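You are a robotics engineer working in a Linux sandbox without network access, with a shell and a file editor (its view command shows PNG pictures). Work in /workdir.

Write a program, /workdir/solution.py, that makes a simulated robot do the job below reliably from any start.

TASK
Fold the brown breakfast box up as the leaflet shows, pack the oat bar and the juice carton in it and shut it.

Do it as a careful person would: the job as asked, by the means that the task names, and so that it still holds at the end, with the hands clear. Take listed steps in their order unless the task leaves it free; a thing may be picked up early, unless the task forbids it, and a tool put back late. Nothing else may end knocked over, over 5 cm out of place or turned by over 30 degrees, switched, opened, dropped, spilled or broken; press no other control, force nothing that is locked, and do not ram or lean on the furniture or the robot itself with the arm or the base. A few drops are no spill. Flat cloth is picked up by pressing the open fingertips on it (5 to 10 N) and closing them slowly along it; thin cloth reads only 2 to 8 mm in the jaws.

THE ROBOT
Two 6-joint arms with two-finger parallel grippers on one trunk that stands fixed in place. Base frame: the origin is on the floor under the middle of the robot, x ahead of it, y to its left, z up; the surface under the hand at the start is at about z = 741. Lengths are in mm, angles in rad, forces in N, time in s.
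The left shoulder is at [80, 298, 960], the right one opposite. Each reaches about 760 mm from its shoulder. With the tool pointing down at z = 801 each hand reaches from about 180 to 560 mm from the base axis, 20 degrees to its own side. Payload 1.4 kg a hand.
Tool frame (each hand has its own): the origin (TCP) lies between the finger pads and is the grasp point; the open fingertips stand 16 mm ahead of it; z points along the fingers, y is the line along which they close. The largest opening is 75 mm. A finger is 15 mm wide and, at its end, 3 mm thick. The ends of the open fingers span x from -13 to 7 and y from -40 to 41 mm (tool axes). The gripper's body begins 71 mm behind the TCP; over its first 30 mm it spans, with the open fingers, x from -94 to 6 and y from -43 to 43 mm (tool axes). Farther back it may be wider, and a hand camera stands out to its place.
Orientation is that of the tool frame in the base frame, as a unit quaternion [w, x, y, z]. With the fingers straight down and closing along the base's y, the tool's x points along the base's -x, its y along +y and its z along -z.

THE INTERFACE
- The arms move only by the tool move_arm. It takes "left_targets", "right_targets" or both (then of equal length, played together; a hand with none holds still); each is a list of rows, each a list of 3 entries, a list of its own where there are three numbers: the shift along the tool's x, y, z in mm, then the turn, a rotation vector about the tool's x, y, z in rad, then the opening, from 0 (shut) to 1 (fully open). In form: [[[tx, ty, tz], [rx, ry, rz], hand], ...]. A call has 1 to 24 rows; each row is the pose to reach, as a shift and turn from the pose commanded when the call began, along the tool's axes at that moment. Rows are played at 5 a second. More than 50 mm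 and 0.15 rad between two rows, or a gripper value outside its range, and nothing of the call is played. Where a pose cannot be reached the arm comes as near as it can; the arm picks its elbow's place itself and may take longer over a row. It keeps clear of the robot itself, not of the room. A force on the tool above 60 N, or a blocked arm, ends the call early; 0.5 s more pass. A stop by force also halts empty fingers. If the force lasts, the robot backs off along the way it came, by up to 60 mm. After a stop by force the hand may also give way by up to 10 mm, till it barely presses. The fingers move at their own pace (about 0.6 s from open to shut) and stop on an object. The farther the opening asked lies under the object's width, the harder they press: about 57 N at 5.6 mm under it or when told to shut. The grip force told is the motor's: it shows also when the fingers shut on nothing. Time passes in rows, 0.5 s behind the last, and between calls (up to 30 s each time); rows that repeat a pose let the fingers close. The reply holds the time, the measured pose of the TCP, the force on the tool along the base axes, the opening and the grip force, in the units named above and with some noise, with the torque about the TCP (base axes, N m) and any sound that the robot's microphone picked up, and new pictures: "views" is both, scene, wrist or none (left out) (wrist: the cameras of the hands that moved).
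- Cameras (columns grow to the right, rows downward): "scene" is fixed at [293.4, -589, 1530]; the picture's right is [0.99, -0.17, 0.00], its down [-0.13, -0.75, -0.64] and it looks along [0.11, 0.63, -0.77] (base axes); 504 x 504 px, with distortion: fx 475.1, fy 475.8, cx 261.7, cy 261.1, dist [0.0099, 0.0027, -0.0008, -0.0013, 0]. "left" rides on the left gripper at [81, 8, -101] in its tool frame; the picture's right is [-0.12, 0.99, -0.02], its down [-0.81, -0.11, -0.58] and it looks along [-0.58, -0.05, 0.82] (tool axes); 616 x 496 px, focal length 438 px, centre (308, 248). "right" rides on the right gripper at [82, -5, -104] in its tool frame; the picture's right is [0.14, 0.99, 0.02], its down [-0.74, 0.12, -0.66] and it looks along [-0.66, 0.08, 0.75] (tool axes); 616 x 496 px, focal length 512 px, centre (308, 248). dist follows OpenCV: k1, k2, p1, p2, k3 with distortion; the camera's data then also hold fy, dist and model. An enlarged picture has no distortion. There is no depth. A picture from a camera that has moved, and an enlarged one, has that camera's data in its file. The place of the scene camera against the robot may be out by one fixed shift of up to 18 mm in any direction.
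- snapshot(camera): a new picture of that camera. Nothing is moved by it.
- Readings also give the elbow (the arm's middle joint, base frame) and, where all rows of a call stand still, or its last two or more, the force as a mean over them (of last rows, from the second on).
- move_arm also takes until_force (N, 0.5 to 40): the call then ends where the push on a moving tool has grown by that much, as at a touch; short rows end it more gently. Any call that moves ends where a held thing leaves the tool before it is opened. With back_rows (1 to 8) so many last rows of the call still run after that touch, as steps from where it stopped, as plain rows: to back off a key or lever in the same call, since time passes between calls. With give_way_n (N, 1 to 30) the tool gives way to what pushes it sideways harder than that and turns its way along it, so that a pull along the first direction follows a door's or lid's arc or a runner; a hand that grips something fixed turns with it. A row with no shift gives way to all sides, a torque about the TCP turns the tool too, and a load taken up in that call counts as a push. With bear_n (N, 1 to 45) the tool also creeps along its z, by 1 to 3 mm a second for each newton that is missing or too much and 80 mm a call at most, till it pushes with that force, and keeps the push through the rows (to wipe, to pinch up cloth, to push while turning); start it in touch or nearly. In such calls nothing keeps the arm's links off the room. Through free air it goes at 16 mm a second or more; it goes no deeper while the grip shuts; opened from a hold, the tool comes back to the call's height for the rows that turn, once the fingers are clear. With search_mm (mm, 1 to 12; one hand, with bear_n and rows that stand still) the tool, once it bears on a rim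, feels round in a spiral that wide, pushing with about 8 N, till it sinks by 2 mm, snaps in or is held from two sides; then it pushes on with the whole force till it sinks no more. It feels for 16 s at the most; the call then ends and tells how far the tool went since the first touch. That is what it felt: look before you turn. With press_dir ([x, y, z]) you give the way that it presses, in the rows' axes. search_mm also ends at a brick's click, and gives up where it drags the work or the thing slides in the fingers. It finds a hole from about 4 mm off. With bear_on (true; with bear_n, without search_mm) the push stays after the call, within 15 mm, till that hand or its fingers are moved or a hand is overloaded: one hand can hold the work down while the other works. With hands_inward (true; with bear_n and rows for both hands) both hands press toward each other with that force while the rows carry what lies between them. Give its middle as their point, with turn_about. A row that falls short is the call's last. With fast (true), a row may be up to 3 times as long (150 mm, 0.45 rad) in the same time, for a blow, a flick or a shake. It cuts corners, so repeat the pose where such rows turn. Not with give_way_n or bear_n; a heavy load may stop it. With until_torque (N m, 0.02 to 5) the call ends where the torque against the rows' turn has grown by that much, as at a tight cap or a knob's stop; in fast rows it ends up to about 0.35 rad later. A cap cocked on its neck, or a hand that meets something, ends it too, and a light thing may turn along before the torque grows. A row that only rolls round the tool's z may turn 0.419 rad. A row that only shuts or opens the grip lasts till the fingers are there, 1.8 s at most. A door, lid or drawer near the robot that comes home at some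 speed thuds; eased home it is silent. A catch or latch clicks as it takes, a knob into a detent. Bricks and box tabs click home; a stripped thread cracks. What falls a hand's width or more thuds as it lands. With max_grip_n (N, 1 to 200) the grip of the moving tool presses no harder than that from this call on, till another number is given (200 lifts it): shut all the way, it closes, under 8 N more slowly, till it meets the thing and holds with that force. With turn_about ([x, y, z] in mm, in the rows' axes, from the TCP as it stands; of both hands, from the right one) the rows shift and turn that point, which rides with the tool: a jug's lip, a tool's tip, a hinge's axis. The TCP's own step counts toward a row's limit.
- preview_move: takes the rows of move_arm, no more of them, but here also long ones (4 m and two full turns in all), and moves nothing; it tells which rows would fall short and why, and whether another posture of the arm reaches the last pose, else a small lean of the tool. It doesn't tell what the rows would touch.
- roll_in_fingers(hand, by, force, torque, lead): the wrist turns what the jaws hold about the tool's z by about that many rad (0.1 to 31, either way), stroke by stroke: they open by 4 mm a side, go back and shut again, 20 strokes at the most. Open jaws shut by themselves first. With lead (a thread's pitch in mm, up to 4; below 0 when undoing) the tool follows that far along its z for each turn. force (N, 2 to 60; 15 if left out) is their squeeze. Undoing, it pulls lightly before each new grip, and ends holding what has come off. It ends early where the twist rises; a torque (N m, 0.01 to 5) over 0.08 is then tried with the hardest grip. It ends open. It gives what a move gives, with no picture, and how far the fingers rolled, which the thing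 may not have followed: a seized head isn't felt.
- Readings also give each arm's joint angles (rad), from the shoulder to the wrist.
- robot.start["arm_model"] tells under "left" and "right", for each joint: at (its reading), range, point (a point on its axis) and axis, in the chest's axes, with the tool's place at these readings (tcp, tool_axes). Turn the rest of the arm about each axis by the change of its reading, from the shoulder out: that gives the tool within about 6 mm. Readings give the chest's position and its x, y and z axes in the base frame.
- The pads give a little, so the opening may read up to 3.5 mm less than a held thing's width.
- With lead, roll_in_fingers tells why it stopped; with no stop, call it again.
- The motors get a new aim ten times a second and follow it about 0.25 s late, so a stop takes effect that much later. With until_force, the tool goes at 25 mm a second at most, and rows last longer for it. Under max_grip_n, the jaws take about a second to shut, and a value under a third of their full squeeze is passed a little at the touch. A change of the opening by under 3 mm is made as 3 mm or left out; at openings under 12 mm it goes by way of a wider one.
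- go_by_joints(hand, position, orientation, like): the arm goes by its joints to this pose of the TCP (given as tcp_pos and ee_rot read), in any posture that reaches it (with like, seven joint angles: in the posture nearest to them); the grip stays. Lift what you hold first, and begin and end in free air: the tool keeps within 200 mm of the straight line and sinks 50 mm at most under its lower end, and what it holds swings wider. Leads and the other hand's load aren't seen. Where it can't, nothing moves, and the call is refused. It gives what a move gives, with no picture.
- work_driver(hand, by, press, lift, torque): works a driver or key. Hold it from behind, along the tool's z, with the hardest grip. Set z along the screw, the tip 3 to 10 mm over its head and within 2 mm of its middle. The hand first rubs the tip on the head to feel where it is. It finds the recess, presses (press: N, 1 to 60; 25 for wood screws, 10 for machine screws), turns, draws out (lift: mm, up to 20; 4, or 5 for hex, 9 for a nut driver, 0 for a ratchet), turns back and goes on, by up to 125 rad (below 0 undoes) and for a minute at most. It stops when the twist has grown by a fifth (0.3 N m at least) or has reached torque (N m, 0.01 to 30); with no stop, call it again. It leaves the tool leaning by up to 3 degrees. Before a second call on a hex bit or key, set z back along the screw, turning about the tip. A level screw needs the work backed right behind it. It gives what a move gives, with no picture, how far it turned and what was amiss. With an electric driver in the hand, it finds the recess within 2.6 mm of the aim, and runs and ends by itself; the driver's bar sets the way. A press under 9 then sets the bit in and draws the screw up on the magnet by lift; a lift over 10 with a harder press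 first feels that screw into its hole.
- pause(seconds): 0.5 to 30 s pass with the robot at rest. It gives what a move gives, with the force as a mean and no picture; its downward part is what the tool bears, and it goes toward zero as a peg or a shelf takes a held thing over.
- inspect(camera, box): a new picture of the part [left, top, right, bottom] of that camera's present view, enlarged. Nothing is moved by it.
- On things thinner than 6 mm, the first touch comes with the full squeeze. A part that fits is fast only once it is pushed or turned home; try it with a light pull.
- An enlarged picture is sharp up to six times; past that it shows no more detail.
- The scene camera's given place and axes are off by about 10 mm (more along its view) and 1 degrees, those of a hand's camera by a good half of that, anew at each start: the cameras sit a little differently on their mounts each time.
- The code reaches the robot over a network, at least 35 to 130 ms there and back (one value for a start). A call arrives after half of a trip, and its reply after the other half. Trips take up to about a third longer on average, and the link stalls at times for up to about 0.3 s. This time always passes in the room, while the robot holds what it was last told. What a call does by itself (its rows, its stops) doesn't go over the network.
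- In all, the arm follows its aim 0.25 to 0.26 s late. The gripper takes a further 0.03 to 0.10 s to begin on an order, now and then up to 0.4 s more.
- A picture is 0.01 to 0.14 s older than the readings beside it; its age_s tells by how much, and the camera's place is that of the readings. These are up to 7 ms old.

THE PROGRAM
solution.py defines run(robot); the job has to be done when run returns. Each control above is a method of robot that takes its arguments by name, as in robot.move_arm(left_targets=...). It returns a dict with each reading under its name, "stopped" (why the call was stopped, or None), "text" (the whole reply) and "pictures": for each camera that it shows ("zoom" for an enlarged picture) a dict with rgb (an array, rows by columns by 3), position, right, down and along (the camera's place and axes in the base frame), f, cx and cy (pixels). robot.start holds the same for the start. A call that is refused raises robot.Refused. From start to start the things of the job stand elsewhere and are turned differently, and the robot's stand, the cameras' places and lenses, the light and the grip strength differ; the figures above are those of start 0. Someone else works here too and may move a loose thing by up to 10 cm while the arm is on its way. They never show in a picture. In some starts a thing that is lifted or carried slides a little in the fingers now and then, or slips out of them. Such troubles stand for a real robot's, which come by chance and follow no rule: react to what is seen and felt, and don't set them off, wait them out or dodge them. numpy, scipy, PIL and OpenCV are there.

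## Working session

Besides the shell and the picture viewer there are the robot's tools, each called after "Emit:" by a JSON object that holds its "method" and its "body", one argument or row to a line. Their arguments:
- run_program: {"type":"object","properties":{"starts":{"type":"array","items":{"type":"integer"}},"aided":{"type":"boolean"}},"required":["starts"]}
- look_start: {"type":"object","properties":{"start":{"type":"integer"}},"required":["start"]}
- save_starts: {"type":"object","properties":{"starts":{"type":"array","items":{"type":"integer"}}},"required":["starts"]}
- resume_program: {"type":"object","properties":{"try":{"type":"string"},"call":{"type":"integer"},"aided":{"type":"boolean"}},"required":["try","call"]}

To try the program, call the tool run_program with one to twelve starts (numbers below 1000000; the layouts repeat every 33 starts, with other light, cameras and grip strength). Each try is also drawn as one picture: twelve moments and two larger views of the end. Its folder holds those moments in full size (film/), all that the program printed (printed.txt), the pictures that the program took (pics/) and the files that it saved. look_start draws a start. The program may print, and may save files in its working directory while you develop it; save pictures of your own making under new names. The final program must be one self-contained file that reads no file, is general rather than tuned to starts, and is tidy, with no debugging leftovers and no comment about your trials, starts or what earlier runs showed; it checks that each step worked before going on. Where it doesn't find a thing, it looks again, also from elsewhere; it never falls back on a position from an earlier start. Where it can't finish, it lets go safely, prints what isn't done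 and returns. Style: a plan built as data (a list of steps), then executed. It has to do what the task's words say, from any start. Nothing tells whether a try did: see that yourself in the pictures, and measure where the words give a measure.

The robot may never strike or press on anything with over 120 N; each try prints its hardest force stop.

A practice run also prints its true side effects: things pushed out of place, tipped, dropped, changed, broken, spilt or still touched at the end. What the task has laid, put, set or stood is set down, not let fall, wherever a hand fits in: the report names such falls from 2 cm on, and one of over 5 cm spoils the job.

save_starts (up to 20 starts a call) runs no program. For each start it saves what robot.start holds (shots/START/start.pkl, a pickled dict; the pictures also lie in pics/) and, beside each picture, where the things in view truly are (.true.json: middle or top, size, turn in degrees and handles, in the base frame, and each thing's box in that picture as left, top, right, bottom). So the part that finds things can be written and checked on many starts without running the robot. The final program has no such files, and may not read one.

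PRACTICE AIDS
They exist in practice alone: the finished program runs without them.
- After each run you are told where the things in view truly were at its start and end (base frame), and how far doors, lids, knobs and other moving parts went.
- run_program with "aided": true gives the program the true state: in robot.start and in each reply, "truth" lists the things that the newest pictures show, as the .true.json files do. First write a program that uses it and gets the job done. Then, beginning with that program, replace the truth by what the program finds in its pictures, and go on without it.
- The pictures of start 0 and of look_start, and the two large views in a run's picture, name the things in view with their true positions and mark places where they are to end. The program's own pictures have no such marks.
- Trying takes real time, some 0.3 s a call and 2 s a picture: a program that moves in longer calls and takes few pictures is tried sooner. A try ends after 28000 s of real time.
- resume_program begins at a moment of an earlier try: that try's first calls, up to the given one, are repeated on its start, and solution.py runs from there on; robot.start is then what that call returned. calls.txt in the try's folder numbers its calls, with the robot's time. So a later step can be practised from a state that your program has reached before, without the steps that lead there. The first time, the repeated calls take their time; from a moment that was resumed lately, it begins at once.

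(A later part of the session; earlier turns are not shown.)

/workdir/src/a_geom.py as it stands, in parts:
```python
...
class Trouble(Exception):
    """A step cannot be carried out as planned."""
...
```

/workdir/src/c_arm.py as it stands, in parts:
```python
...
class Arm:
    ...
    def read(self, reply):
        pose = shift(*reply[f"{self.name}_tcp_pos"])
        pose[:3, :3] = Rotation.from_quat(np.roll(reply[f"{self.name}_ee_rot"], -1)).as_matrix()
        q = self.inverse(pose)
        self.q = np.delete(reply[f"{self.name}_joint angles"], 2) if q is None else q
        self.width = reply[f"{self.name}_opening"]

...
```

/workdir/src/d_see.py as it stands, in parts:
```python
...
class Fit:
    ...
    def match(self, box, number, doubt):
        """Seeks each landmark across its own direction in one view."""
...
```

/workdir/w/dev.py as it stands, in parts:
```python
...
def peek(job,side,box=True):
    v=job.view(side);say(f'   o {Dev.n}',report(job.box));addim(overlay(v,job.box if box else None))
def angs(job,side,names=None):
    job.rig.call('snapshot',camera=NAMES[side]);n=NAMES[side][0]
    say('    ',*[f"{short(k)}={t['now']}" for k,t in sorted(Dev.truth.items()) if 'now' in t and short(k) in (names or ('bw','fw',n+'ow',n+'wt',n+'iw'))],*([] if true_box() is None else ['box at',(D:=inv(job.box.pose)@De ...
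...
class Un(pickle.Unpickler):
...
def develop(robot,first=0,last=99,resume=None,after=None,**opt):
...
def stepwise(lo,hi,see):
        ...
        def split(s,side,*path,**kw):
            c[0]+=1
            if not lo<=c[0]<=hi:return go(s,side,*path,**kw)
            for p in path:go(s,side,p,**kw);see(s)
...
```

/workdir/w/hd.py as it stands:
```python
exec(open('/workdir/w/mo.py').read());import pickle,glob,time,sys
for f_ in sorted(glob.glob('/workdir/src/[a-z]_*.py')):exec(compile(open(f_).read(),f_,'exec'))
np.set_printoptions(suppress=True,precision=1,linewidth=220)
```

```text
truly, at the end (base frame, mm): brown breakfast box left wall top middle [426.0, 112.0, 812.0], turned to 84.0 degrees (shut 90.0, open 0.0); brown breakfast box left lid wing middle [426.0, 104.0, 783.0], turned to 89.1 degrees (shut 90.0, open 0.0); brown breakfast box right wall top middle [436.0, -98.0, 812.0], turned to 81.3 degrees (shut 90.0, open 0.0); brown breakfast box left outer wall middle [425.0, 115.0, 777.0], turned to 89.6 degrees (shut 90.0, open 0.0); brown breakfast box left inner wall middle [426.0, 108.0, 778.0], turned to 95.4 degrees (shut 90.0, open 0.0); brown breakfast box lid middle [431.0, 7.0, 809.0], turned to 91.0 degrees (shut 90.0, open 0.0); brown breakfast box right lid wing middle [436.0, -90.0, 783.0], turned to 89.2 degrees (shut 90.0, open 0.0); brown breakfast box right inner wall middle [436.0, -94.0, 779.0], turned to 98.1 degrees (shut 90.0, open 0.0); brown breakfast box right outer wall middle [436.0, -101.0, 777.0], turned to 89.7 degrees (shut 90.0, open 0.0); brown breakfast box right front ear middle [399.0, -100.0, 776.0], turned to 89.6 degrees (shut 90.0, open 0.0); brown breakfast box front wall middle [364.0, 4.0, 777.0], turned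 to 89.3 degrees (shut 90.0, open 0.0); brown breakfast box tuck flap middle [367.0, 4.0, 776.0], turned to 88.7 degrees (shut 90.0, open 0.0); brown breakfast box back wall middle [497.0, 10.0, 777.0], turned to 91.1 degrees (shut 90.0, open 0.0); leaflet middle [801.0, -61.0, 874.0], turned -90.0 degrees
truly, parts that move: brown breakfast box left outer wall turns from 90 (shut) to 0 (open) degrees: 0 at the start, -0.7 to 90.3 on the way, 89.6 at the end; brown breakfast box left wall top turns from 90 (shut) to 0 (open) degrees: 0 at the start, 0 to 99.2 on the way, 84 at the end; brown breakfast box left back ear turns from 90 (shut) to 0 (open) degrees: 0 at the start, -0.8 to 142 on the way, 89.6 at the end; brown breakfast box left front ear turns from 90 (shut) to 0 (open) degrees: -0 at the start, -75.8 to 144.7 on the way, 89.6 at the end; brown breakfast box left inner wall turns from 90 (shut) to 0 (open) degrees: 0 at the start, 0 to 107.5 on the way, 95.4 at the end; brown breakfast box back wall turns from 90 (shut) to 0 (open) degrees: -0 at the start, -0 to 95.2 on the way, 91.1 at the end; brown breakfast box front wall turns from 90 (shut) to 0 (open) degrees: 0 at the start, -0.8 to 161.8 on the way, 89.3 at the end; brown breakfast box left lid wing turns from 90 (shut) to 0 (open) degrees: 0 at the start, 0 to 89.9 on the way, 89.1 at the end
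done 1667s

start 34: the program ran to its end; ended at 1322 s after 582 calls; force stops 0; side effects: none; picture: runs/110_start34/film.png
truly, at the start (base frame, mm): brown breakfast box middle [406.0, 180.0, 744.0], turned -158.0 degrees; oat bar middle [510.0, 419.0, 751.0], turned -18.0 degrees; brown breakfast box inside top [408.0, 176.0, 746.0], turned -158.0 degrees; juice carton middle [273.0, -47.0, 758.0], turned -89.0 degrees; brown breakfast box right back ear middle [318.0, 37.0, 744.0], turned to 0.0 degrees (shut 90.0, open 0.0); brown breakfast box right wall top middle [239.0, 112.0, 744.0], turned to -0.0 degrees (shut 90.0, open 0.0); brown breakfast box right inner wall middle [204.0, 99.0, 744.0], turned to -0.0 degrees (shut 90.0, open 0.0); brown breakfast box right outer wall middle [274.0, 127.0, 744.0], turned to -0.0 degrees (shut 90.0, open 0.0); brown breakfast box right lid wing middle [367.0, -53.0, 744.0], turned to 0.0 degrees (shut 90.0, open 0.0); brown breakfast box back wall middle [444.0, 86.0, 744.0], turned to -0.0 degrees (shut 90.0, open 0.0); brown breakfast box right front ear middle [244.0, 222.0, 744.0], turned to -0.0 degrees (shut 90.0, open 0.0); brown breakfast box lid middle [481.0, -6.0, 744.0], turned to 0.0 degrees (shut 90.0, open 0.0); brown breakfast box front wall middle [369.0, 273.0, 744.0], turned to 0.0 degrees (shut 90.0, open 0.0); brown breakfast box left front ear middle [494.0, 323.0, 744.0], turned to -0.0 degrees (shut 90.0, open 0.0); brown breakfast box tuck flap middle [517.0, -95.0, 744.0], turned to -0.0 degrees (shut 90.0, open 0.0); brown breakfast box left back ear middle [569.0, 138.0, 744.0], turned to 0.0 degrees (shut 90.0, open 0.0)
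truly, at the end (base frame, mm): brown breakfast box right wall top middle [448.0, -94.0, 814.0], turned to 84.7 degrees (shut 90.0, open 0.0); brown breakfast box left wall top middle [434.0, 116.0, 813.0], turned to 94.0 degrees (shut 90.0, open 0.0); brown breakfast box right lid wing middle [447.0, -86.0, 785.0], turned to 89.1 degrees (shut 90.0, open 0.0); brown breakfast box left lid wing middle [435.0, 108.0, 785.0], turned to 89.1 degrees (shut 90.0, open 0.0); brown breakfast box right inner wall middle [447.0, -90.0, 780.0], turned to 94.7 degrees (shut 90.0, open 0.0); brown breakfast box right outer wall middle [448.0, -97.0, 779.0], turned to 89.6 degrees (shut 90.0, open 0.0); brown breakfast box right front ear middle [411.0, -96.0, 778.0], turned to 89.6 degrees (shut 90.0, open 0.0); brown breakfast box left outer wall middle [434.0, 120.0, 779.0], turned to 89.6 degrees (shut 90.0, open 0.0); brown breakfast box left inner wall middle [435.0, 112.0, 779.0], turned to 85.4 degrees (shut 90.0, open 0.0); brown breakfast box lid middle [441.0, 11.0, 811.0], turned to 91.0 degrees (shut 90.0, open 0.0); brown breakfast box front wall middle [374.0, 7.0, 779.0], turned to 89.3 degrees (shut 90.0, open 0.0); brown breakfast box tuck flap middle [377.0, 7.0, 778.0], turned to 88.7 degrees (shut 90.0, open 0.0); brown breakfast box back wall middle [507.0, 15.0, 779.0], turned to 91.1 degrees (shut 90.0, open 0.0); leaflet middle [787.0, 312.0, 875.0], turned -80.0 degrees
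truly, parts that move: brown breakfast box right back ear turns from 90 (shut) to 0 (open) degrees: 0 at the start, 0 to 140.2 on the way, 89.6 at the end; brown breakfast box right wall top turns from 90 (shut) to 0 (open) degrees: -0 at the start, -0 to 94.5 on the way, 84.7 at the end; brown breakfast box right inner wall turns from 90 (shut) to 0 (open) degrees: -0 at the start, -0 to 110.1 on the way, 94.7 at the end; brown breakfast box right outer wall turns from 90 (shut) to 0 (open) degrees: -0 at the start, -2 to 90.4 on the way, 89.6 at the end; brown breakfast box right lid wing turns from 90 (shut) to 0 (open) degrees: 0 at the start, 0 to 92.6 on the way, 89.1 at the end; brown breakfast box back wall turns from 90 (shut) to 0 (open) degrees: -0 at the start, -0 to 95.3 on the way, 91.1 at the end; brown breakfast box right front ear turns from 90 (shut) to 0 (open) degrees: -0 at the start, -76.1 to 141.5 on the way, 89.6 at the end; brown breakfast box lid turns from 90 (shut) to 0 (open) degrees: 0 at the start, -4.7 to 91 on the way, 91 at the end
done 1876s
```

```bash
cd /workdir; RUN=110_start6 w/lg '13 fold' RETRY | cut -c1-150 | awk 'NR<32 || /#|!!|RETRY/'; RUN=110_start6 w/lg 'RETRY' | grep -A8 RETRY | head -12; w/ov 110_6:280-345
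```

```text
110_start6
== 283: 13 fold the left back ear in
286 l [-140 96 20] e[3.5 -9.2 -6.3] f[-0.8 1.8 1.4] w0.0
287 l [-73 42 23] e[3.2 -19. -12.1] f[0.2 3.1 -1.3] w0.0
289 l [-177 36 88] e[0. 2.6 0.7] f[-0.3 -1.2 -0.2] w0.0
 # 293 0.89/739 moved [2.3 6.6 2.4] -2.0 ERR [-0.2 -1. -0.6] 0.0 t1 lbe=76(72)
== 293: 14 fold the left front ear in
296 l [-112 -122 20] e[-4.8 -7.4 -4. ] f[1.6 1.8 -2.2] w0.0
297 l [-73 -41 22] e[-1. 5.8 -1.1] f[-0.3 -1.2 0.4] w0.0
299 l [-177 -36 87] e[-0.9 3.7 2. ] f[0. -0.9 -0.4] w0.0
 # 303 0.89/698 moved [-0.7 -2.3 1.2] 1.1 ERR [-1.1 -0.3 1.6] 0.1 t1 lfe=87(86) lbe=76(72)
== 303: 15 roll the left side wall over its ears
305 r [109 -9 33] e[1.7 0.3 1.3] f[-1. 1.8 -3.1] w8.6 | l [-268 0 10] e[2.1 -9.9 -5.4] f[-0.3 1.5 1.4] w0.0
306 l [-232 0 10] e[0.2 -2.8 -2.1] f[0.2 0.5 0.3] w0.0
307 r [104 -9 33] e[0.8 1.4 -0.1] f[0.2 -1.8 -3.3] w8.6 | l [-225 0 30] e[-1.8 -2.5 -5.7] f[0.1 -0.5 1.1] w0.0
308 l [-100 15 117] e[6.6 -6.9 -1.1] f[-1.4 -0.7 0.3] w0.0
309 l [-105 15 83] e[5.5 -6.1 0.2] f[0.4 0.9 -1.2] w68.3
310 l [-85 15 52] e[-1.2 -19. -15.9] f[-0.7 -0.2 0.4] w61.0
311 l [-85 15 52] e[-1.9 -18.3 -16.2] f[-0.9 -0.7 0.8] w61.0
312 l [-85 15 52] e[-1.8 -18.5 -15.6] f[-0.7 -0.4 0.4] w61.0
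313 l [-92 15 32] e[3.1 -11.3 -8.3] f[-0.1 0.4 -0.5] w36.5
314 l [-104 15 17] e[-4.3 -9.6 -9.2] f[0.2 0.9 -1.4] w13.2
315 l [-105 24 21] e[-3.3 -9. -10.8] f[-0.3 -0.2 -7.1] w20.2
316 l [-105 24 21] e[-3. -8.3 -10.9] f[-0.5 -0.8 -12.4] w7.3
317 l [-105 24 21] e[-3.6 -9.8 -11.6] f[-0.6 -0.8 -12.2] w14.3
318 l [-105 24 21] e[-5. -9.7 -11.5] f[-0.4 -0.7 -12.5] w6.8
319 l [-105 24 21] e[-4.5 -9.4 -11.3] f[-0.4 -0.9 -12.2] w13.8
320 l [-105 24 21] e[-5.5 -9.9 -11.8] f[-0.4 -1. -14.1] w7.6
321 l [-105 24 21] e[-5.1 -10.7 -12. ] f[-0.5 -0.7 -14.3] w14.6
322 l [-105 24 21] e[-6.7 -9.1 -10.7] f[-0.2 -1. -14. ] w5.9
323 l [-105 24 21] e[-6.1 -10.3 -11.8] f[-0.4 -1.1 -13.5] w13.8
 # 338 0.65/501 moved [0.6 -2.2 -0.9] 0.4 ERR [-2. 0.4 2.6] 0.2 lfe=90(74) lbe=90(59) low=90 lwt=90 liw=90
RETRY 338 the tabs did not click ['roll_side_wall:104', 'seat_tabs:121']
RETRY 338 the tabs did not click ['roll_side_wall:104', 'seat_tabs:121']
339 r [105 -6 32] e[1.1 0.6 0.6] f[-0.3 0.2 -1.5] w8.9
340 l [-131 -21 176] e[0.9 -0.2 0. ] f[-0.1 0.1 -0.3] w75.1
341 l [400 142 975] e[2. -2.1 -0.3] f[-0.7 0.5 0.7] w75.1
 # 346 0.72/619 moved [0.3 -0.2 -1. ] -0.3 ERR [-0.9 -0.8 1.6] -0.1 lfe=90(74) low=5 lwt=79 liw=90(-1)
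349 r [104 -6 33] e[-1.2 2. 0.1] f[0.4 -2. -2.7] w8.9 | l [-118 15 72] e[0.7 -3.6 -1.3] f[0.4 0.7 -0.4] w75.1
350 l [-85 15 52] e[-1.5 -18.3 -14.6] f[-0.4 0.2 -0.4] w61.0
351 l [-85 15 52] e[-0.8 -17. -13.8] f[-0.8 -0.6 1. ] w61.0
352 l [-85 15 52] e[-0.4 -17.4 -14.5] f[-1. -0.6 0.7] w61.0
--
RETRY 378 the tabs did not click ['roll_side_wall:104', 'seat_tabs:121']
379 r [103 -6 32] e[0.5 0.3 0.9] f[-0.1 -0. -1. ] w8.9
```

View /workdir/w/m.png

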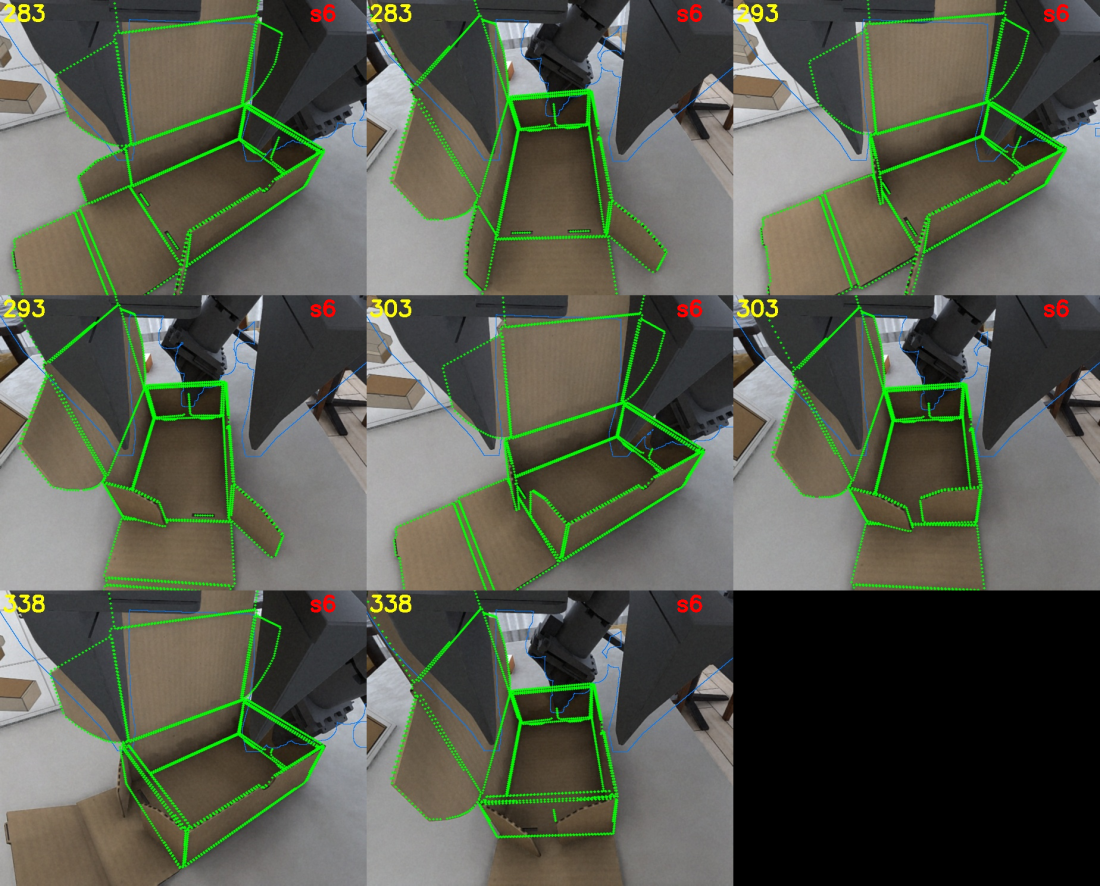

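```bash
cd /workdir && cat > solution.py <<'E'
exec(open('/workdir/w/dev.py').read())
TRIES=1
def b(job):
    tog=Job.together;c=[0]
    def t(s,paths,*a,**k):
        tog(s,paths,*a,**k);angs(s,-1);peek(s,-1,False);c[0]+=1
        if c[0]==6:raise Trouble('enough')
    Job.together=t
    stepwise(2,2,lambda j:0)(job)
def run(robot):develop(robot,first=15,last=16,resume=('110_start6',303),before=b)
E
RUN=110_start12 w/lg '2 put' '3 square' | cut -c1-130;RUN=110_start12 w/lg '18 pack' '20 set' | cut -c1-130
```

```text
110_start12
== 100: 2 put the juice carton aside
 i 104 juice carton 1.4 [254.6 444.4] 64 [76.7 44.6 30.1] ERR [-0.5 -0.4 0.5] -0 true size [45.0, 77.0, 29.0]
107 l [2 0 8] e[-4.2 3.1 -1.5] f[0.4 -0.4 0.2] w69.1
110 l [-346 -128 8] e[-0.2 -1.3 -0. ] f[0.3 0.1 0.7] w41.6
 !! 111 ['heard: crack']
112 l [587 335 766] e[5.3 0.1 2.8] f[-1.4 -0. 3.2] w40.3
113 l [587 335 754] e[-3.8 -0.8 -0.5] f[0.3 0.1 0.4] w40.3
114 l [-227 201 8] e[0.5 -5.1 -3.9] f[-0. 0. 1.9] w74.9
115 l [574 334 802] e[1. -1.1 1.9] f[-1.1 0.1 2.8] w74.9
 i 119 juice carton 1.3 [582.9 333.8] 3 [76.2 44.4 29.9] ERR [0.7 -1.1 0.4] -0 true size [45.0, 77.0, 29.0]
== 119: 3 square the blank
110_start12
== 357: 18 pack the juice carton
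359 r [105 -5 35] e[5. -1.2 -2.2] f[-0.9 0.5 -0.6] w30.1
360 r [105 -5 35] e[-0.5 -0.5 -2. ] f[0.1 -0. 0.4] w8.6
361 l [-106 -3 35] e[1.2 -0.7 -1.2] f[-0.1 0. -0.5] w29.4
362 l [439 211 851] e[2.9 0.2 3.7] f[-0.1 -0.1 -0.8] w29.4
365 r [105 -5 35] e[-1.4 -1.3 -1.5] f[0.1 -0.7 1.2] w21.8
368 r [105 -5 35] e[0.4 -1.9 -1.1] f[-0.1 0.1 0.1] w8.6
369 r [105 -5 35] e[0.3 -1.7 -1. ] f[-0.1 -0.2 -1.3] w8.6
 # 373 0.90/641 moved [-0.1 -1.3 0.3] 0.3 ERR [-0.4 0.8 0.3] 0.2
 i 377 juice carton 1.2 [582.6 337.1] 4 [77.3 44.9 30.2] ERR [0.5 2.2 0.6] 1 true size [45.0, 77.0, 29.0]
380 l [2 0 8] e[-2.9 -0.4 -1.7] f[0.3 0. -0. ] w69.1
383 l [-328 306 8] e[1.3 1.7 -2.7] f[-0.3 -0.6 0.9] w40.6
386 l [-34 -16 30] e[-2. -1.2 -0.4] f[0.7 0.2 0.3] w40.0
389 l [-34 -16 13] e[-2.5 -4.5 -3.7] f[0. 0.7 1.1] w39.7
390 l [-34 -16 13] e[-1.9 -5.4 -2.6] f[-0.2 0.8 1.2] w48.6
391 l [414 -43 845] e[2.7 -4.2 3.2] f[0.4 -0.3 -2.2] w48.6
 # 396 0.89/467 moved [-0. 0.1 0.4] -0.2 ERR [-0.5 0.6 0.8] 0.2
 in 396 j 119 [-76. -38.] [-42. 2.]
 in 396 o 242 [-28. 30.] [74. 62.]
 in 396 j 136 [-80. -38.] [-42. 2.]
 in 396 o 506 [-24. 26.] [88. 62.]
 in 396 j 0
 in 396 o 39 [16. 32.] [22. 52.]
== 396: 19 fold the tuck flap
399 l [-105 -5 35] e[-7. -1. -2.7] f[0.6 -0.1 0.8] w30.4
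400 l [-105 -5 35] e[0.3 -0.5 -2.4] f[-0.8 -0.6 1.9] w8.6
401 r [105 -4 34] e[-0.3 -1.2 -0.9] f[-0. -0.4 1.1] w29.4
402 r [439 -211 851] e[4.3 -0.8 4.4] f[0.5 0.6 -1.9] w29.4
405 l [-105 -5 35] e[0.8 -1.4 -1.6] f[-0. -0.4 0.8] w21.8
408 l [-105 -5 35] e[0.1 0.3 0.5] f[-0. 0.1 -0.2] w8.6
409 l [-105 -5 35] e[-0.1 0.5 0.9] f[0.1 -0. -2.4] w8.6
 # 413 0.94/571 moved [0.3 -2.5 0.1] -0.2 ERR [0.7 -0.3 -0.9] 0.0
 # 415 0.76/223 moved [-2.3 0.3 -0.6] 0.1 ERR [-1.2 0.3 -1.5] 0.1
417 r [30 68 240] e[1. -3.7 -7.4] f[1.6 -0. 2.1] w49.9
418 r [30 68 240] e[-1.4 -2.3 -5.7] f[2.6 -0.4 2.4] w1.9
419 r [30 29 199] e[-2. -3.4 -1.6] f[-0.4 1. 0.3] w2.2
421 r [30 40 229] e[-1.5 0.5 -2.4] f[2.5 -1.4 1.1] w1.9
422 r [30 40 229] e[-0.5 -1.1 -1.1] f[2.2 -1.2 1.5] w25.0
423 r [421 33 1006] e[1.7 1.5 3.6] f[-1.1 -0.6 0.3] w25.0
 # 425 0.76/233 moved [-0.5 -1. -0.1] -0.2 ERR [-0.4 -0. -0.6] -0.0 flap=43(42)
== 425: 20 set the box down
```

Emit:
{"method": "resume_program", "body": {
  "try": "110_start6",
  "call": 303,
  "aided": true
}}

```text
start 6: the program ran to its end; ended at 766 s after 19 calls; force stops 0; side effects: togo right side is still touched; togo right inner is still touched; picture: runs/111_start6/film.png
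truly, at the start (base frame, mm): brown breakfast box middle [405.0, 51.0, 734.0], turned -86.0 degrees; oat bar middle [398.0, 422.0, 742.0], turned -111.0 degrees; brown breakfast box inside top [409.0, 51.0, 735.0], turned -86.0 degrees; juice carton middle [639.0, -189.0, 748.0], turned -176.0 degrees; brown breakfast box left front ear middle [297.0, 179.0, 734.0], turned to -0.0 degrees (shut 90.0, open 0.0); brown breakfast box left outer wall middle [396.0, 194.0, 734.0], turned to 0.0 degrees (shut 90.0, open 0.0); brown breakfast box left wall top middle [393.0, 231.0, 734.0], turned to 0.0 degrees (shut 90.0, open 0.0); brown breakfast box left inner wall middle [391.0, 269.0, 734.0], turned to 0.0 degrees (shut 90.0, open 0.0); brown breakfast box front wall middle [304.0, 45.0, 734.0], turned to 0.0 degrees (shut 90.0, open 0.0); brown breakfast box left back ear middle [496.0, 192.0, 734.0], turned to 0.0 degrees (shut 90.0, open 0.0); brown breakfast box back wall middle [506.0, 57.0, 734.0], turned to -0.0 degrees (shut 90.0, open 0.0); brown breakfast box right inner wall middle [418.0, -167.0, 734.0], turned to 0.0 degrees (shut 90.0, open 0.0); brown breakfast box right front ear middle [314.0, -90.0, 734.0], turned to -0.0 degrees (shut 90.0, open 0.0); brown breakfast box right outer wall middle [414.0, -92.0, 734.0], turned to 0.0 degrees (shut 90.0, open 0.0); brown breakfast box right wall top middle [416.0, -130.0, 734.0], turned to 0.0 degrees (shut 90.0, open 0.0); brown breakfast box left lid wing middle [598.0, 186.0, 734.0], turned to 0.0 degrees (shut 90.0, open 0.0)
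truly, at the end (base frame, mm): brown breakfast box middle [439.0, -6.0, 734.0], turned -91.0 degrees; oat bar middle [594.0, 333.0, 742.0], turned -176.0 degrees; juice carton middle [592.0, -342.0, 748.0], turned -94.0 degrees; brown breakfast box right inner wall middle [437.0, -107.0, 769.0], turned to 93.2 degrees (shut 90.0, open 0.0); brown breakfast box right outer wall middle [437.0, -114.0, 769.0], turned to 90.3 degrees (shut 90.0, open 0.0); brown breakfast box right front ear middle [400.0, -110.0, 768.0], turned to 90.0 degrees (shut 90.0, open 0.0); brown breakfast box right wall top middle [437.0, -110.0, 803.0], turned to 87.2 degrees (shut 90.0, open 0.0); brown breakfast box left lid wing middle [521.0, 116.0, 868.0], turned to 0.0 degrees (shut 90.0, open 0.0); brown breakfast box left back ear middle [483.0, 107.0, 770.0], turned to 72.3 degrees (shut 90.0, open 0.0); brown breakfast box left inner wall middle [443.0, 206.0, 762.0], turned to -1.0 degrees (shut 90.0, open 0.0); brown breakfast box left front ear middle [404.0, 102.0, 768.0], turned to 85.6 degrees (shut 90.0, open 0.0); brown breakfast box left wall top middle [443.0, 174.0, 743.0], turned to 25.2 degrees (shut 90.0, open 0.0); brown breakfast box left outer wall middle [442.0, 137.0, 738.0], turned to 6.1 degrees (shut 90.0, open 0.0); brown breakfast box front wall middle [372.0, -5.0, 769.0], turned to 88.3 degrees (shut 90.0, open 0.0); brown breakfast box right lid wing middle [517.0, -130.0, 868.0], turned to 0.0 degrees (shut 90.0, open 0.0); brown breakfast box back wall middle [509.0, -7.0, 768.0], turned to 84.5 degrees (shut 90.0, open 0.0)
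truly, parts that move: brown breakfast box left front ear turns from 90 (shut) to 0 (open) degrees: -0 at the start, -76.3 to 143.9 on the way, 85.6 at the end; brown breakfast box left outer wall turns from 90 (shut) to 0 (open) degrees: 0 at the start, -1.7 to 27.6 on the way, 6.1 at the end; brown breakfast box left wall top turns from 90 (shut) to 0 (open) degrees: 0 at the start, -0.1 to 34.8 on the way, 25.2 at the end; brown breakfast box left inner wall turns from 90 (shut) to 0 (open) degrees: 0 at the start, -1 to 13.8 on the way, -1 at the end; brown breakfast box front wall turns from 90 (shut) to 0 (open) degrees: 0 at the start, -0.7 to 161.9 on the way, 88.3 at the end; brown breakfast box left back ear turns from 90 (shut) to 0 (open) degrees: 0 at the start, -1.3 to 122.7 on the way, 72.3 at the end; brown breakfast box back wall turns from 90 (shut) to 0 (open) degrees: -0 at the start, -0 to 95.1 on the way, 84.5 at the end; brown breakfast box right inner wall turns from 90 (shut) to 0 (open) degrees: 0 at the start, 0 to 110.3 on the way, 93.2 at the end
Could not roll the left side wall over its ears (attempt 1): enough.
TROUBLE 322 could not roll the left side wall over its ears ['carry_out:45']
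```

```bash
cd /workdir && w/lg
```

```text
111_start6
== 303: 15 roll the left side wall over its ears
305 r [109 -9 33] e[1.7 0.4 1. ] f[-1.2 2.3 -3.8] w8.6 | l [-268 0 10] e[2.2 -9.2 -5. ] f[-0.5 0.9 1.5] w0.0
 bw=86.7 fw=88.3 liw=1.1 low=-1.7 lwt=1.0 box at [3.3 -3.5 7.5] 0.3
 o 307 ERR [-3.4 3.6 -7.4] -0.3 t6
308 l [-232 0 10] e[0.1 -2.4 -2.5] f[-0.1 0.4 0.8] w0.0
 bw=86.7 fw=88.3 liw=1.1 low=-1.1 lwt=1.0 box at [3.7 -3.5 7.5] 0.2
 o 310 ERR [-3.8 3.5 -7.4] -0.2 t6 lbe=76(72)
311 r [104 -9 33] e[1.8 0.5 0.3] f[0.1 -2. -2.5] w8.6 | l [-225 0 30] e[-1.6 -3.4 -6.3] f[0.3 -0.1 1. ] w0.0
 bw=86.7 fw=88.3 liw=6.2 low=13.0 lwt=6.9 box at [3.3 -3.9 -3.5] 0.5
 o 313 ERR [-3.2 4. 3.6] -0.5 lbe=76(72) low=-1(13) lwt=1(7) liw=1(6)
314 l [-204 15 60] e[-0.9 -4.9 -8. ] f[0.9 0.5 0.8] w0.0
 fw=88.3 liw=13.6 low=18.8 lwt=19.4 box at [3.3 -3.5 -3.5] 0.3
 o 316 ERR [-3.2 3.5 3.6] -0.3 low=-1(19) lwt=1(20) liw=1(14)
317 l [-182 15 88] e[-5.7 -1. -9.7] f[1.8 -0.3 1.7] w0.0
 fw=88.3 liw=13.1 low=27.5 lwt=34.8 box at [2.9 -3. -2.5] 0.0
 o 319 ERR [-2.8 3. 2.6] -0.0 low=-1(28) lwt=1(35) liw=1(13)
320 l [-155 15 106] e[3.5 -2. 1.1] f[-1. -1.1 1. ] w0.0
 fw=88.3 liw=-1.0 low=6.1 lwt=25.2 box at [3.3 -3.2 -3.5] 0.3
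 o 322 ERR [-3.2 3.2 3.6] -0.3 low=-1(6) lwt=1(25)
RETRY 322 enough ['roll_side_wall:84', 'raise_side_wall:72', 'go:48']
TROUBLE 322 could not roll the left side wall over its ears ['carry_out:45']
```

View /workdir/w/m.png

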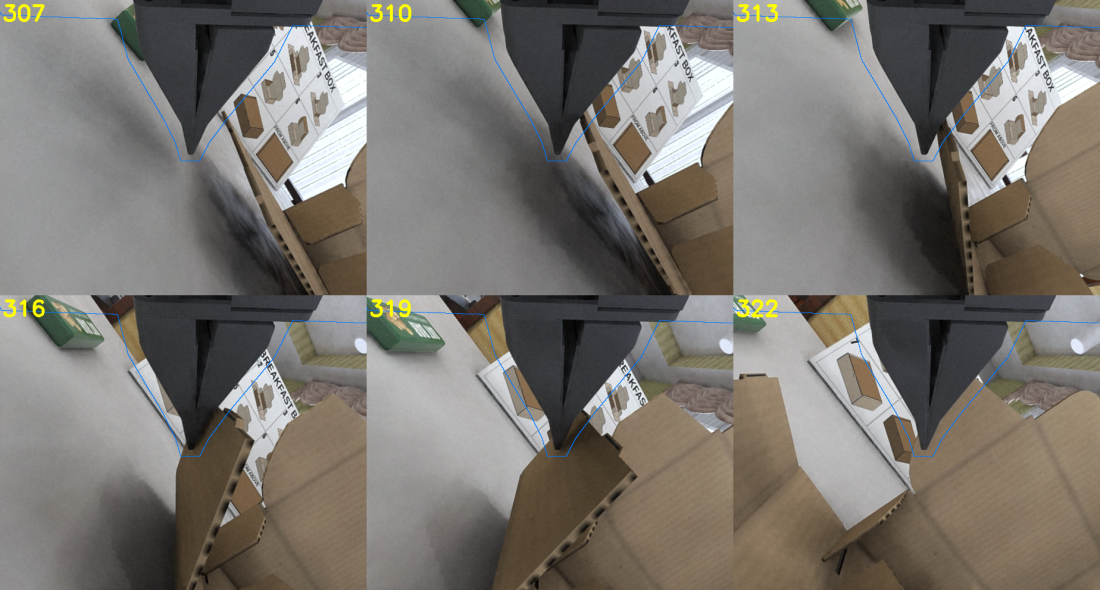

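```bash
cd /workdir && cat > w/t5.py <<'E'
import re,glob,sys
for f in sorted(sum([glob.glob(f'/workdir/runs/{r}*/log.txt') for r in sys.argv[1:]],[])):
    T=re.sub(r'\[ +','[',re.sub(' +',' ',open(f).read()));S=re.split(r'\n== \d+: ',T);o=f.split('/')[3][:3]+'_'+f.split('/')[3][9:]
    for s in S:
        m=re.match(r'\d+ fold the (\w)\w+ (\w)\w+ ear',s)
        if m:
            e=re.findall(r' e\[(.*?)\]',s);n=m[1]+m[2]+'e';a=re.findall(n+r'=(\S+)',s)
            o+=f" {n}={a[-1] if a else '?'}["+','.join(str(round(float(x))) for x in e[1].split())+']'
        m=re.match(r'\d+ roll the (\w)',s)
        if m:
            e=re.findall(r'15 117\] e\[(.*?)\] f\[(.*?)\]',s)
            if e:o+=' UP['+','.join(str(round(float(x))) for x in e[0][0].split())+'] f'+e[0][1].split()[0]
    print(o)
E
python w/t5.py 108 110; RUN=110_start6 w/lg '12 take' '13 fold' | tail -4
```

```text
108_0 rbe=89(85)[-5,0,12] rfe=89(85)[2,-10,-5] UP[-1,-1,2] f-2.1
108_1 rbe=90(84)[-5,-1,9] rfe=87(84)[3,-9,-5] UP[-1,-2,-1] f-1.3 lbe=83(81)[0,-6,-4] lfe=89(88)[-2,6,-1] UP[1,-2,1] f2.
108_10 rbe=87(84)[-6,-1,9] rfe=92(85)[4,-10,-4] UP[-2,-2,1] f-1.5 lbe=83(82)[2,-10,-4] lfe=88(86)[-2,6,0] UP[2,-2,2] f1.6
108_3 rbe=91(88)[-6,-1,10] rfe=88(86)[3,-10,-2] UP[-2,-2,0] f-1.3 lbe=82(81)[2,-8,-4] lfe=88(86)[-2,6,-1] UP[1,-3,-1] f1.5
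108_4 rbe=89(85)[-6,-2,5] rfe=89(84)[1,-7,-3] UP[-2,-2,1] f-1.4 lbe=67(82)[1,-7,-2] lfe=86(87)[-2,5,0] UP[2,-2,0] f0.8
108_5 rbe=86(84)[-5,-5,5] rfe=85(83)[3,-9,-4] UP[-1,-1,1] f-1.9 lbe=83(82)[1,-8,-4] lfe=88(87)[-2,6,1] UP[1,-2,0] f2.
108_7 rbe=91(86)[-8,-4,0] rfe=91(85)[3,-10,-5] UP[-2,-1,0] f-1. lbe=83(80)[3,-8,-3] lfe=88(87)[-3,6,0] UP[1,1,1] f2.4
108_8 rbe=88(83)[-6,-2,9] rfe=83(82)[1,-3,-3] UP[-1,-3,-1] f-1.7 lbe=83(81)[3,-8,-3] lfe=89(87)[-2,6,-1] UP[0,-1,0] f1.5
110_11 rbe=89(84)[-5,1,11] rfe=88(83)[3,-10,-3] UP[-1,0,1] f-1.4 lbe=83(81)[2,-8,-2] lfe=91(88)[-2,5,1] UP[1,-2,0] f1.4
110_12 rbe=88(85)[-1,-3,-2] rfe=87(85)[3,-11,-5] UP[-1,-3,-2] f-1.4 lbe=83(81)[2,-9,-3] lfe=91(87)[-3,5,0] UP[0,-3,-2] f2.2
110_13 rbe=88(83)[-6,-2,7] rfe=87(82)[2,-8,-4] UP[-1,-1,0] f-1.7 lbe=84(82)[2,-8,-5] lfe=88(86)[-2,6,0] UP[2,-1,0] f1.
110_14 rbe=87(82)[-6,-4,6] rfe=63(84)[5,-8,-4] UP[-1,-3,0] f-1.9 lbe=83(81)[2,-9,-4] lfe=89(88)[-2,5,0] UP[2,-3,-1] f0.9
110_15 rbe=90(85)[-5,-3,4] rfe=86(84)[3,-9,-5] UP[0,-2,-2] f-1.6 lbe=84(82)[2,-9,-4] lfe=87(86)[-2,5,0] UP[3,-2,2] f0.4
110_16 rbe=86(83)[-6,-1,10] rfe=88(85)[4,-9,-4] UP[-3,-2,2] f-0.6 lbe=84(82)[0,-6,-5] lfe=88(87)[-1,6,0] UP[0,-2,0] f3.
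110_17 rbe=85(81)[-6,-6,0] rfe=87(83)[2,-8,-4] UP[-1,-2,0] f-1.8 lbe=85(83)[2,-7,-3] lfe=87(85)[-2,6,0] UP[1,-2,-1] f2.
110_18 rbe=78(74)[-1,-2,1] rfe=86(84)[3,-8,-3] UP[0,-1,-2] f-1.6 lbe=85(82)[1,-8,-4] lfe=89(87)[-2,6,0] UP[2,-2,1] f0.5
110_19 rbe=89(86)[-6,-6,-1] rfe=86(84)[1,-6,-6] UP[-3,0,2] f0.2 lbe=86(84)[2,-6,-5] lfe=87(86)[-4,5,1] UP[4,-3,1] f0.4
110_34 rbe=85(82)[-7,-2,4] rfe=87(84)[2,-3,-1] UP[0,-2,0] f-2.2 lbe=84(81)[3,-9,-4] lfe=87(86)[-2,7,-1] UP[1,-2,1] f1.7
110_5 rbe=88(85)[-6,-1,3] rfe=86(83)[3,-8,-4] UP[-1,0,1] f-1.4 lbe=83(82)[1,-8,-3] lfe=87(86)[-2,6,0] UP[3,-3,1] f0.6
110_6 rbe=87(82)[-3,-6,-2] rfe=89(83)[2,-8,-4] UP[-1,-1,0] f-1.3 lbe=76(72)[3,-19,-12] lfe=87(86)[-1,6,-1] UP[7,-7,-1] f-1.4
278 r [105 -5 35] e[-1.1 1.3 0.9] f[0.4 -0.9 1. ] w8.6
279 r [105 -5 35] e[-1.3 1.3 1. ] f[0.4 -0.7 -1.5] w8.6
 # 283 0.87/684 moved [-1.4 1.2 -0. ] 0.1 ERR [-0.4 -0.4 -0. ] -0.1
== 283: 13 fold the left back ear in
```

```bash
cd /workdir && sed -n 108,113p runs/110_start12/calls.txt | cut -c1-300; cat src/e_items.py | sed -n '/^def breakfast/,$p'; cat src/j_pack.py; grep -l crack runs/*/log.txt; grep -h "broken" runs/*/*.txt | head; ls runs/110_start12 | grep -v "^o\|^fit\|^state"
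```

```text
108 242.8 s move_arm
109 243.8 s move_arm
110 246.2 s move_arm
111 251.6 s move_arm
112 252.8 s move_arm
113 253.8 s move_arm
def breakfast():
    return {"oat bar": Item("oat bar", (111, 38, 18), .4, 6, lambda r, g, b: (g - r > .17) & (g - b > .08)),
            "juice carton": Item("juice carton", (82.5, 48, 31), 1.3, 10,
                                 lambda r, g, b: (r - b > .7) & (r - g > .3) & (r > -1))}


# ----------------------------------------------------------------------------------- packing

def look_inside(job, side, item):
    """Finds the box anew. Gives the place in it where a thing shows, if it does."""
    def own_points(view):
        """The points of the thing's colour that are not part of another thing's print."""
        own = item.seen_in(job.box, view)[:, :2]
        others = np.vstack([other.seen_in(job.box, view)[:, :2] for other in job.items.values() if other is not item])
        return own[(norm(own[:, None] - others, axis=-1) > 12).all(1)]

    steep, views = job.views_of(side, (-40 * side, 0, 20), [(0, 0, 0, 240)]), job.views_of(side, (0, 0, 20))
    job.refit(views)
    points = max(map(own_points, steep + views), key=len)
    return shift(*(points.min(0) + points.max(0)) / 2, THICK) if len(points) > 24 else None


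def carry(job, side, item, way):
    """Takes a gripped thing along a way in the box frame. Where the arm is stopped, it brings the thing back."""
    arm = job.arms[side]
    try:
        job.go(side, *[At(pose, force=item.weight * Z) for pose in way], speed=70)
        if not holds(job, side, item):
            raise Slip(f"the {item.name} has slipped")
    except Trouble:
        if holds(job, side, item):
            arm.halt()
            nearest = np.argmin([apart(arm.goal, job.box.pose @ pose)[0] for pose in way])
            job.go(side, *way[nearest::-1], speed=50)
        raise
    finally:
        item.pose = job.stand_at(*arm.goal[:2, 3], heading(arm.goal))


def pack(job, name, y, roll):
    """Lays a thing lengthwise in the box, at its own hand's end, while the other hand holds the box.

    The thing goes in rolled toward the front by `roll`, which keeps the hand off the open lid.
    """
    def at(x, y, z, roll=0):
        return shift(side * x, y, z + item.size[1] / 2 * abs(sin(roll))) @ rx(roll) @ rz(90 - 90 * side - flip) @ grip

    item = job.items[name]
    side = side_of(job, item)
    arm = job.arms[side]
    hold_side_wall(job, -side, 450, 90 * side, -90 - 25 * side)
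    if apart(item.pose, job.box.pose)[0] < 220 and (place := look_inside(job, side, item)) is not None:
        item.pose = job.box.pose @ place
        return
    put_aside(job, name)
    flip = 180 * (cos(heading(item.pose) - job.bearing(side, item.pose[:3, 3])) < 0)
    grip, x = grip_pose(item, flip, 20), min(91 - item.size[0] / 2, 36)
    if not take(job, item, grip):
        raise Trouble(f"the {name} was not taken")

    start = inv(job.box.pose) @ arm.goal
    carry(job, side, item, [start, shift(z=15) @ start, at(270, 50, 20), at(250, -15, 30), at(190, -15, 90, roll),
                            *[at(x, 0, 90, roll)] * 2, at(x, 0, 70, roll), at(x, y, 20, roll)])
    job.rig.settle(arm)
    job.go(side, at(x, y, THICK, roll), speed=30)
    job.go(side, At(opening=arm.width + 9), dwell=3)
    job.go(side, shift(z=20) @ arm.goal @ shift(z=-70), frame=BASE, speed=60, max_grip_n=200)
    if look_inside(job, side, item) is None:
        raise Trouble(f"the {name} does not show in the box")


def push_back(job, name):
    """Pushes a packed thing to the back wall, to make room before it."""
    def at(y, z):
        return shift(x, y, z) @ rx(np.interp(y, (-20, 25), (0, 12))) @ mirrored(side, aim(0, 0, 20))

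    item, side = job.items[name], job.free_sides()[0]
    x, before = np.clip((inv(job.box.pose) @ item.pose)[:2, 3] - (0, 42), (-45, -52), (45, -20))
    job.reach(side, at(before, 90), 0)
    job.go(side, at(before, 10), speed=80)
    job.rig.settle(job.arms[side])
    job.go(side, At(at(60 - item.size[1], 10), force=.7 * Y), speed=50, dwell=3)
    job.go(side, at(-5, 12), at(-20, 90), speed=80)
    place = look_inside(job, side, item)
    if place is None or place[1, 3] < 25:
        raise Trouble(f"the {name} is not at the back wall")
runs/085_start0/log.txt
runs/085_start1/log.txt
runs/085_start3/log.txt
runs/110_start12/log.txt
calls.txt
film
film.png
log.txt
m.png
pics
printed.txt
solution.py
```

```bash
cd /workdir && for f in runs/1{08,10}_start*/log.txt; do echo -n "$(echo $f | cut -d/ -f2) "; sed -n '/2 put the juice/,/3 square/p' $f | grep -o 'true size.*' | head -1 | cut -c11- | tr '\n' ' '; sed -n '/2 put the juice/,/3 square/p' $f | grep -o ' w[0-9.]*$' | sed -n 2,4p | tr -d '\n'; echo -n " | "; sed -n '/1 put the oat/,/2 put/p' $f | grep -o 'true size.*' | head -1 | cut -c11- | tr '\n' ' ';sed -n '/1 put the oat/,/2 put/p' $f | grep -o ' w[0-9.]*$' | sed -n 2,4p | tr -d '\n'; echo; done; RUN=110_start16 w/lg '16 pack' '17 push' | cut -c1-130 | tail -42
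```

```text
108_start0 [48.0, 82.0, 30.0]  w45.1 w45.1 w45.1 | [111.0, 38.0, 19.0]  w38.1 w38.1 w38.1
108_start1 [45.0, 76.0, 31.0]  w42.3 w42.3 w42.3 | [106.0, 37.0, 17.0]  w36.4 w36.0 w36.4
108_start10 [50.0, 85.0, 29.0]  w49.3 w49.3 w49.3 | [109.0, 38.0, 17.0]  w37.3 w37.3 w37.4
108_start3 [49.0, 83.0, 32.0]  w47.6 w47.6 w47.5 | [115.0, 40.0, 18.0]  w39.6 w39.6 w39.6
108_start4 [51.0, 87.0, 32.0]  w49.5 w49.5 w49.5 | [106.0, 37.0, 17.0]  w36.6 w36.6 w36.6
108_start5 [48.0, 82.0, 29.0]  w46.7 w46.7 w46.7 | [112.0, 39.0, 18.0]  w38.3 w38.3 w38.3
108_start7 [45.0, 77.0, 31.0]  w43.7 w43.7 w43.7 | [107.0, 37.0, 18.0]  w37.0 w37.0 w37.0
108_start8 [45.0, 77.0, 30.0]  w44.4 w44.4 w44.4 | [110.0, 38.0, 19.0]  w37.8 w37.8 w37.8
110_start11 [46.0, 78.0, 31.0]  w45.2 w45.2 w45.2 | [111.0, 38.0, 19.0]  w38.2 w38.2 w38.2
110_start12 [45.0, 77.0, 29.0]  w41.6 w40.3 w40.3 | [113.0, 39.0, 19.0]  w38.7 w38.7 w38.7
110_start13 [51.0, 88.0, 33.0]  w50.8 w50.8 w50.8 | [105.0, 36.0, 18.0]  w36.0 w36.0 w36.0
110_start14 [46.0, 79.0, 31.0]  w45.4 w45.4 w45.4 | [113.0, 39.0, 18.0]  w38.9 w39.2 w39.2
110_start15 [47.0, 81.0, 33.0]  w46.5 w46.5 w46.5 | [110.0, 38.0, 18.0]  w38.0 w38.0 w38.0
110_start16 [45.0, 78.0, 32.0]  w44.1 w44.1 w44.1 | [118.0, 41.0, 18.0]  w40.7 w40.7 w40.7
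110_start17 [51.0, 88.0, 32.0]  w50.7 w50.7 w50.7 | [119.0, 41.0, 19.0]  w40.8 w40.8 w40.6
110_start18 [52.0, 89.0, 33.0]  w50.8 w50.8 w50.8 | [108.0, 37.0, 18.0]  w37.2 w37.2 w37.1
110_start19 [47.0, 81.0, 32.0]  w45.4 w45.4 w45.4 | [113.0, 39.0, 19.0]  w38.9 w38.9 w38.9
110_start34 [45.0, 76.0, 31.0]  w43.7 w43.7 w43.7 | [106.0, 37.0, 17.0]  w36.3 w36.3 w36.3
110_start5 [48.0, 82.0, 29.0]  w46.4 w46.4 w46.4 | [112.0, 39.0, 18.0]  w38.3 w38.3 w38.3
110_start6 [52.0, 88.0, 30.0]  w55.6 w55.1 w55.1 | [113.0, 39.0, 18.0]  w38.9 w38.9 w38.9
110_start16
== 297: 16 pack the oat bar
299 r [105 -5 35] e[-0.7 0. -0.5] f[0.2 -0.1 -0. ] w21.7
301 r [105 -5 35] e[0.5 -0.4 0.6] f[0.1 1.5 -1.8] w8.7
302 r [105 -5 35] e[0.5 -0.4 0.7] f[0.1 1.7 -4.3] w8.7
 # 306 0.86/500 moved [-0. 5.2 0.6] 0.6 ERR [-0.5 0.6 0.6] 0.2
 i 310 oat bar 0.4 [584.5 334.4] 5 [113.6 38.9 17.8] ERR [-1.2 -0.6 0.4] 0 true size [118.0, 41.0, 18.0]
313 l [0 0 8] e[-2.9 1.1 -0.3] f[0. -0.2 1. ] w63.1
316 l [-325 299 9] e[0.2 -0.5 -0.8] f[-0.1 -0.2 0.7] w40.7
319 l [-34 20 33] e[-2.4 -0.9 -0.5] f[0.9 0.5 -1.2] w40.7
322 l [-34 20 16] e[-1.8 -0.9 -2.1] f[0.4 0.3 -0.6] w40.7
323 l [-34 20 16] e[-1. -0.5 -1.9] f[0.4 0.3 -0.9] w49.8
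324 l [433 -34 835] e[1. -1.3 1.6] f[-0.7 0.6 1.5] w49.8
 # 329 0.88/341 moved [1.3 -0.2 0.3] -0.3 ERR [-0.1 0.3 1. ] 0.2
 in 329 o 0
 in 329 j 0
 in 329 o 18 [-20. 20.] [-16. 30.]
 in 329 j 0
 in 329 o 0
 in 329 j 0
RETRY 329 the oat bar does not show in the box ['pack:65']
330 r [105 -11 34] e[0.4 -0.1 0. ] f[-0.1 0.2 -1.3] w8.7
331 l [-138 -21 100] e[0.2 -0.1 0.3] f[0.2 0.1 -0.4] w74.5
332 l [356 55 885] e[2.5 -2.3 4.7] f[0.3 -0.3 -1.4] w74.5
 # 337 0.84/419 moved [-0.5 0.2 -0.1] 0.1 ERR [0.2 0.5 0.8] 0.3
339 r [105 -5 35] e[-1.1 0.8 0.4] f[0.1 -0.9 1. ] w21.7
342 r [105 -5 35] e[0.7 -0.3 0.3] f[0. 0.7 -1. ] w8.7
343 r [105 -5 35] e[0.6 -0.3 0.3] f[-0.1 0.6 -2.8] w8.7
 # 347 0.86/506 moved [0.5 5.1 0.4] 0.2 ERR [-0.3 0.3 0.4] 0.2
 # 352 0.88/343 moved [0.9 0.1 0.2] -0.0 ERR [0.5 0.4 0.6] 0.3
 in 352 o 0
 in 352 j 0
 in 352 o 61 [-56. 14.] [-12. 32.]
 in 352 j 0
 in 352 o 0
 in 352 j 0
== 352: 17 push the oat bar to the back
```

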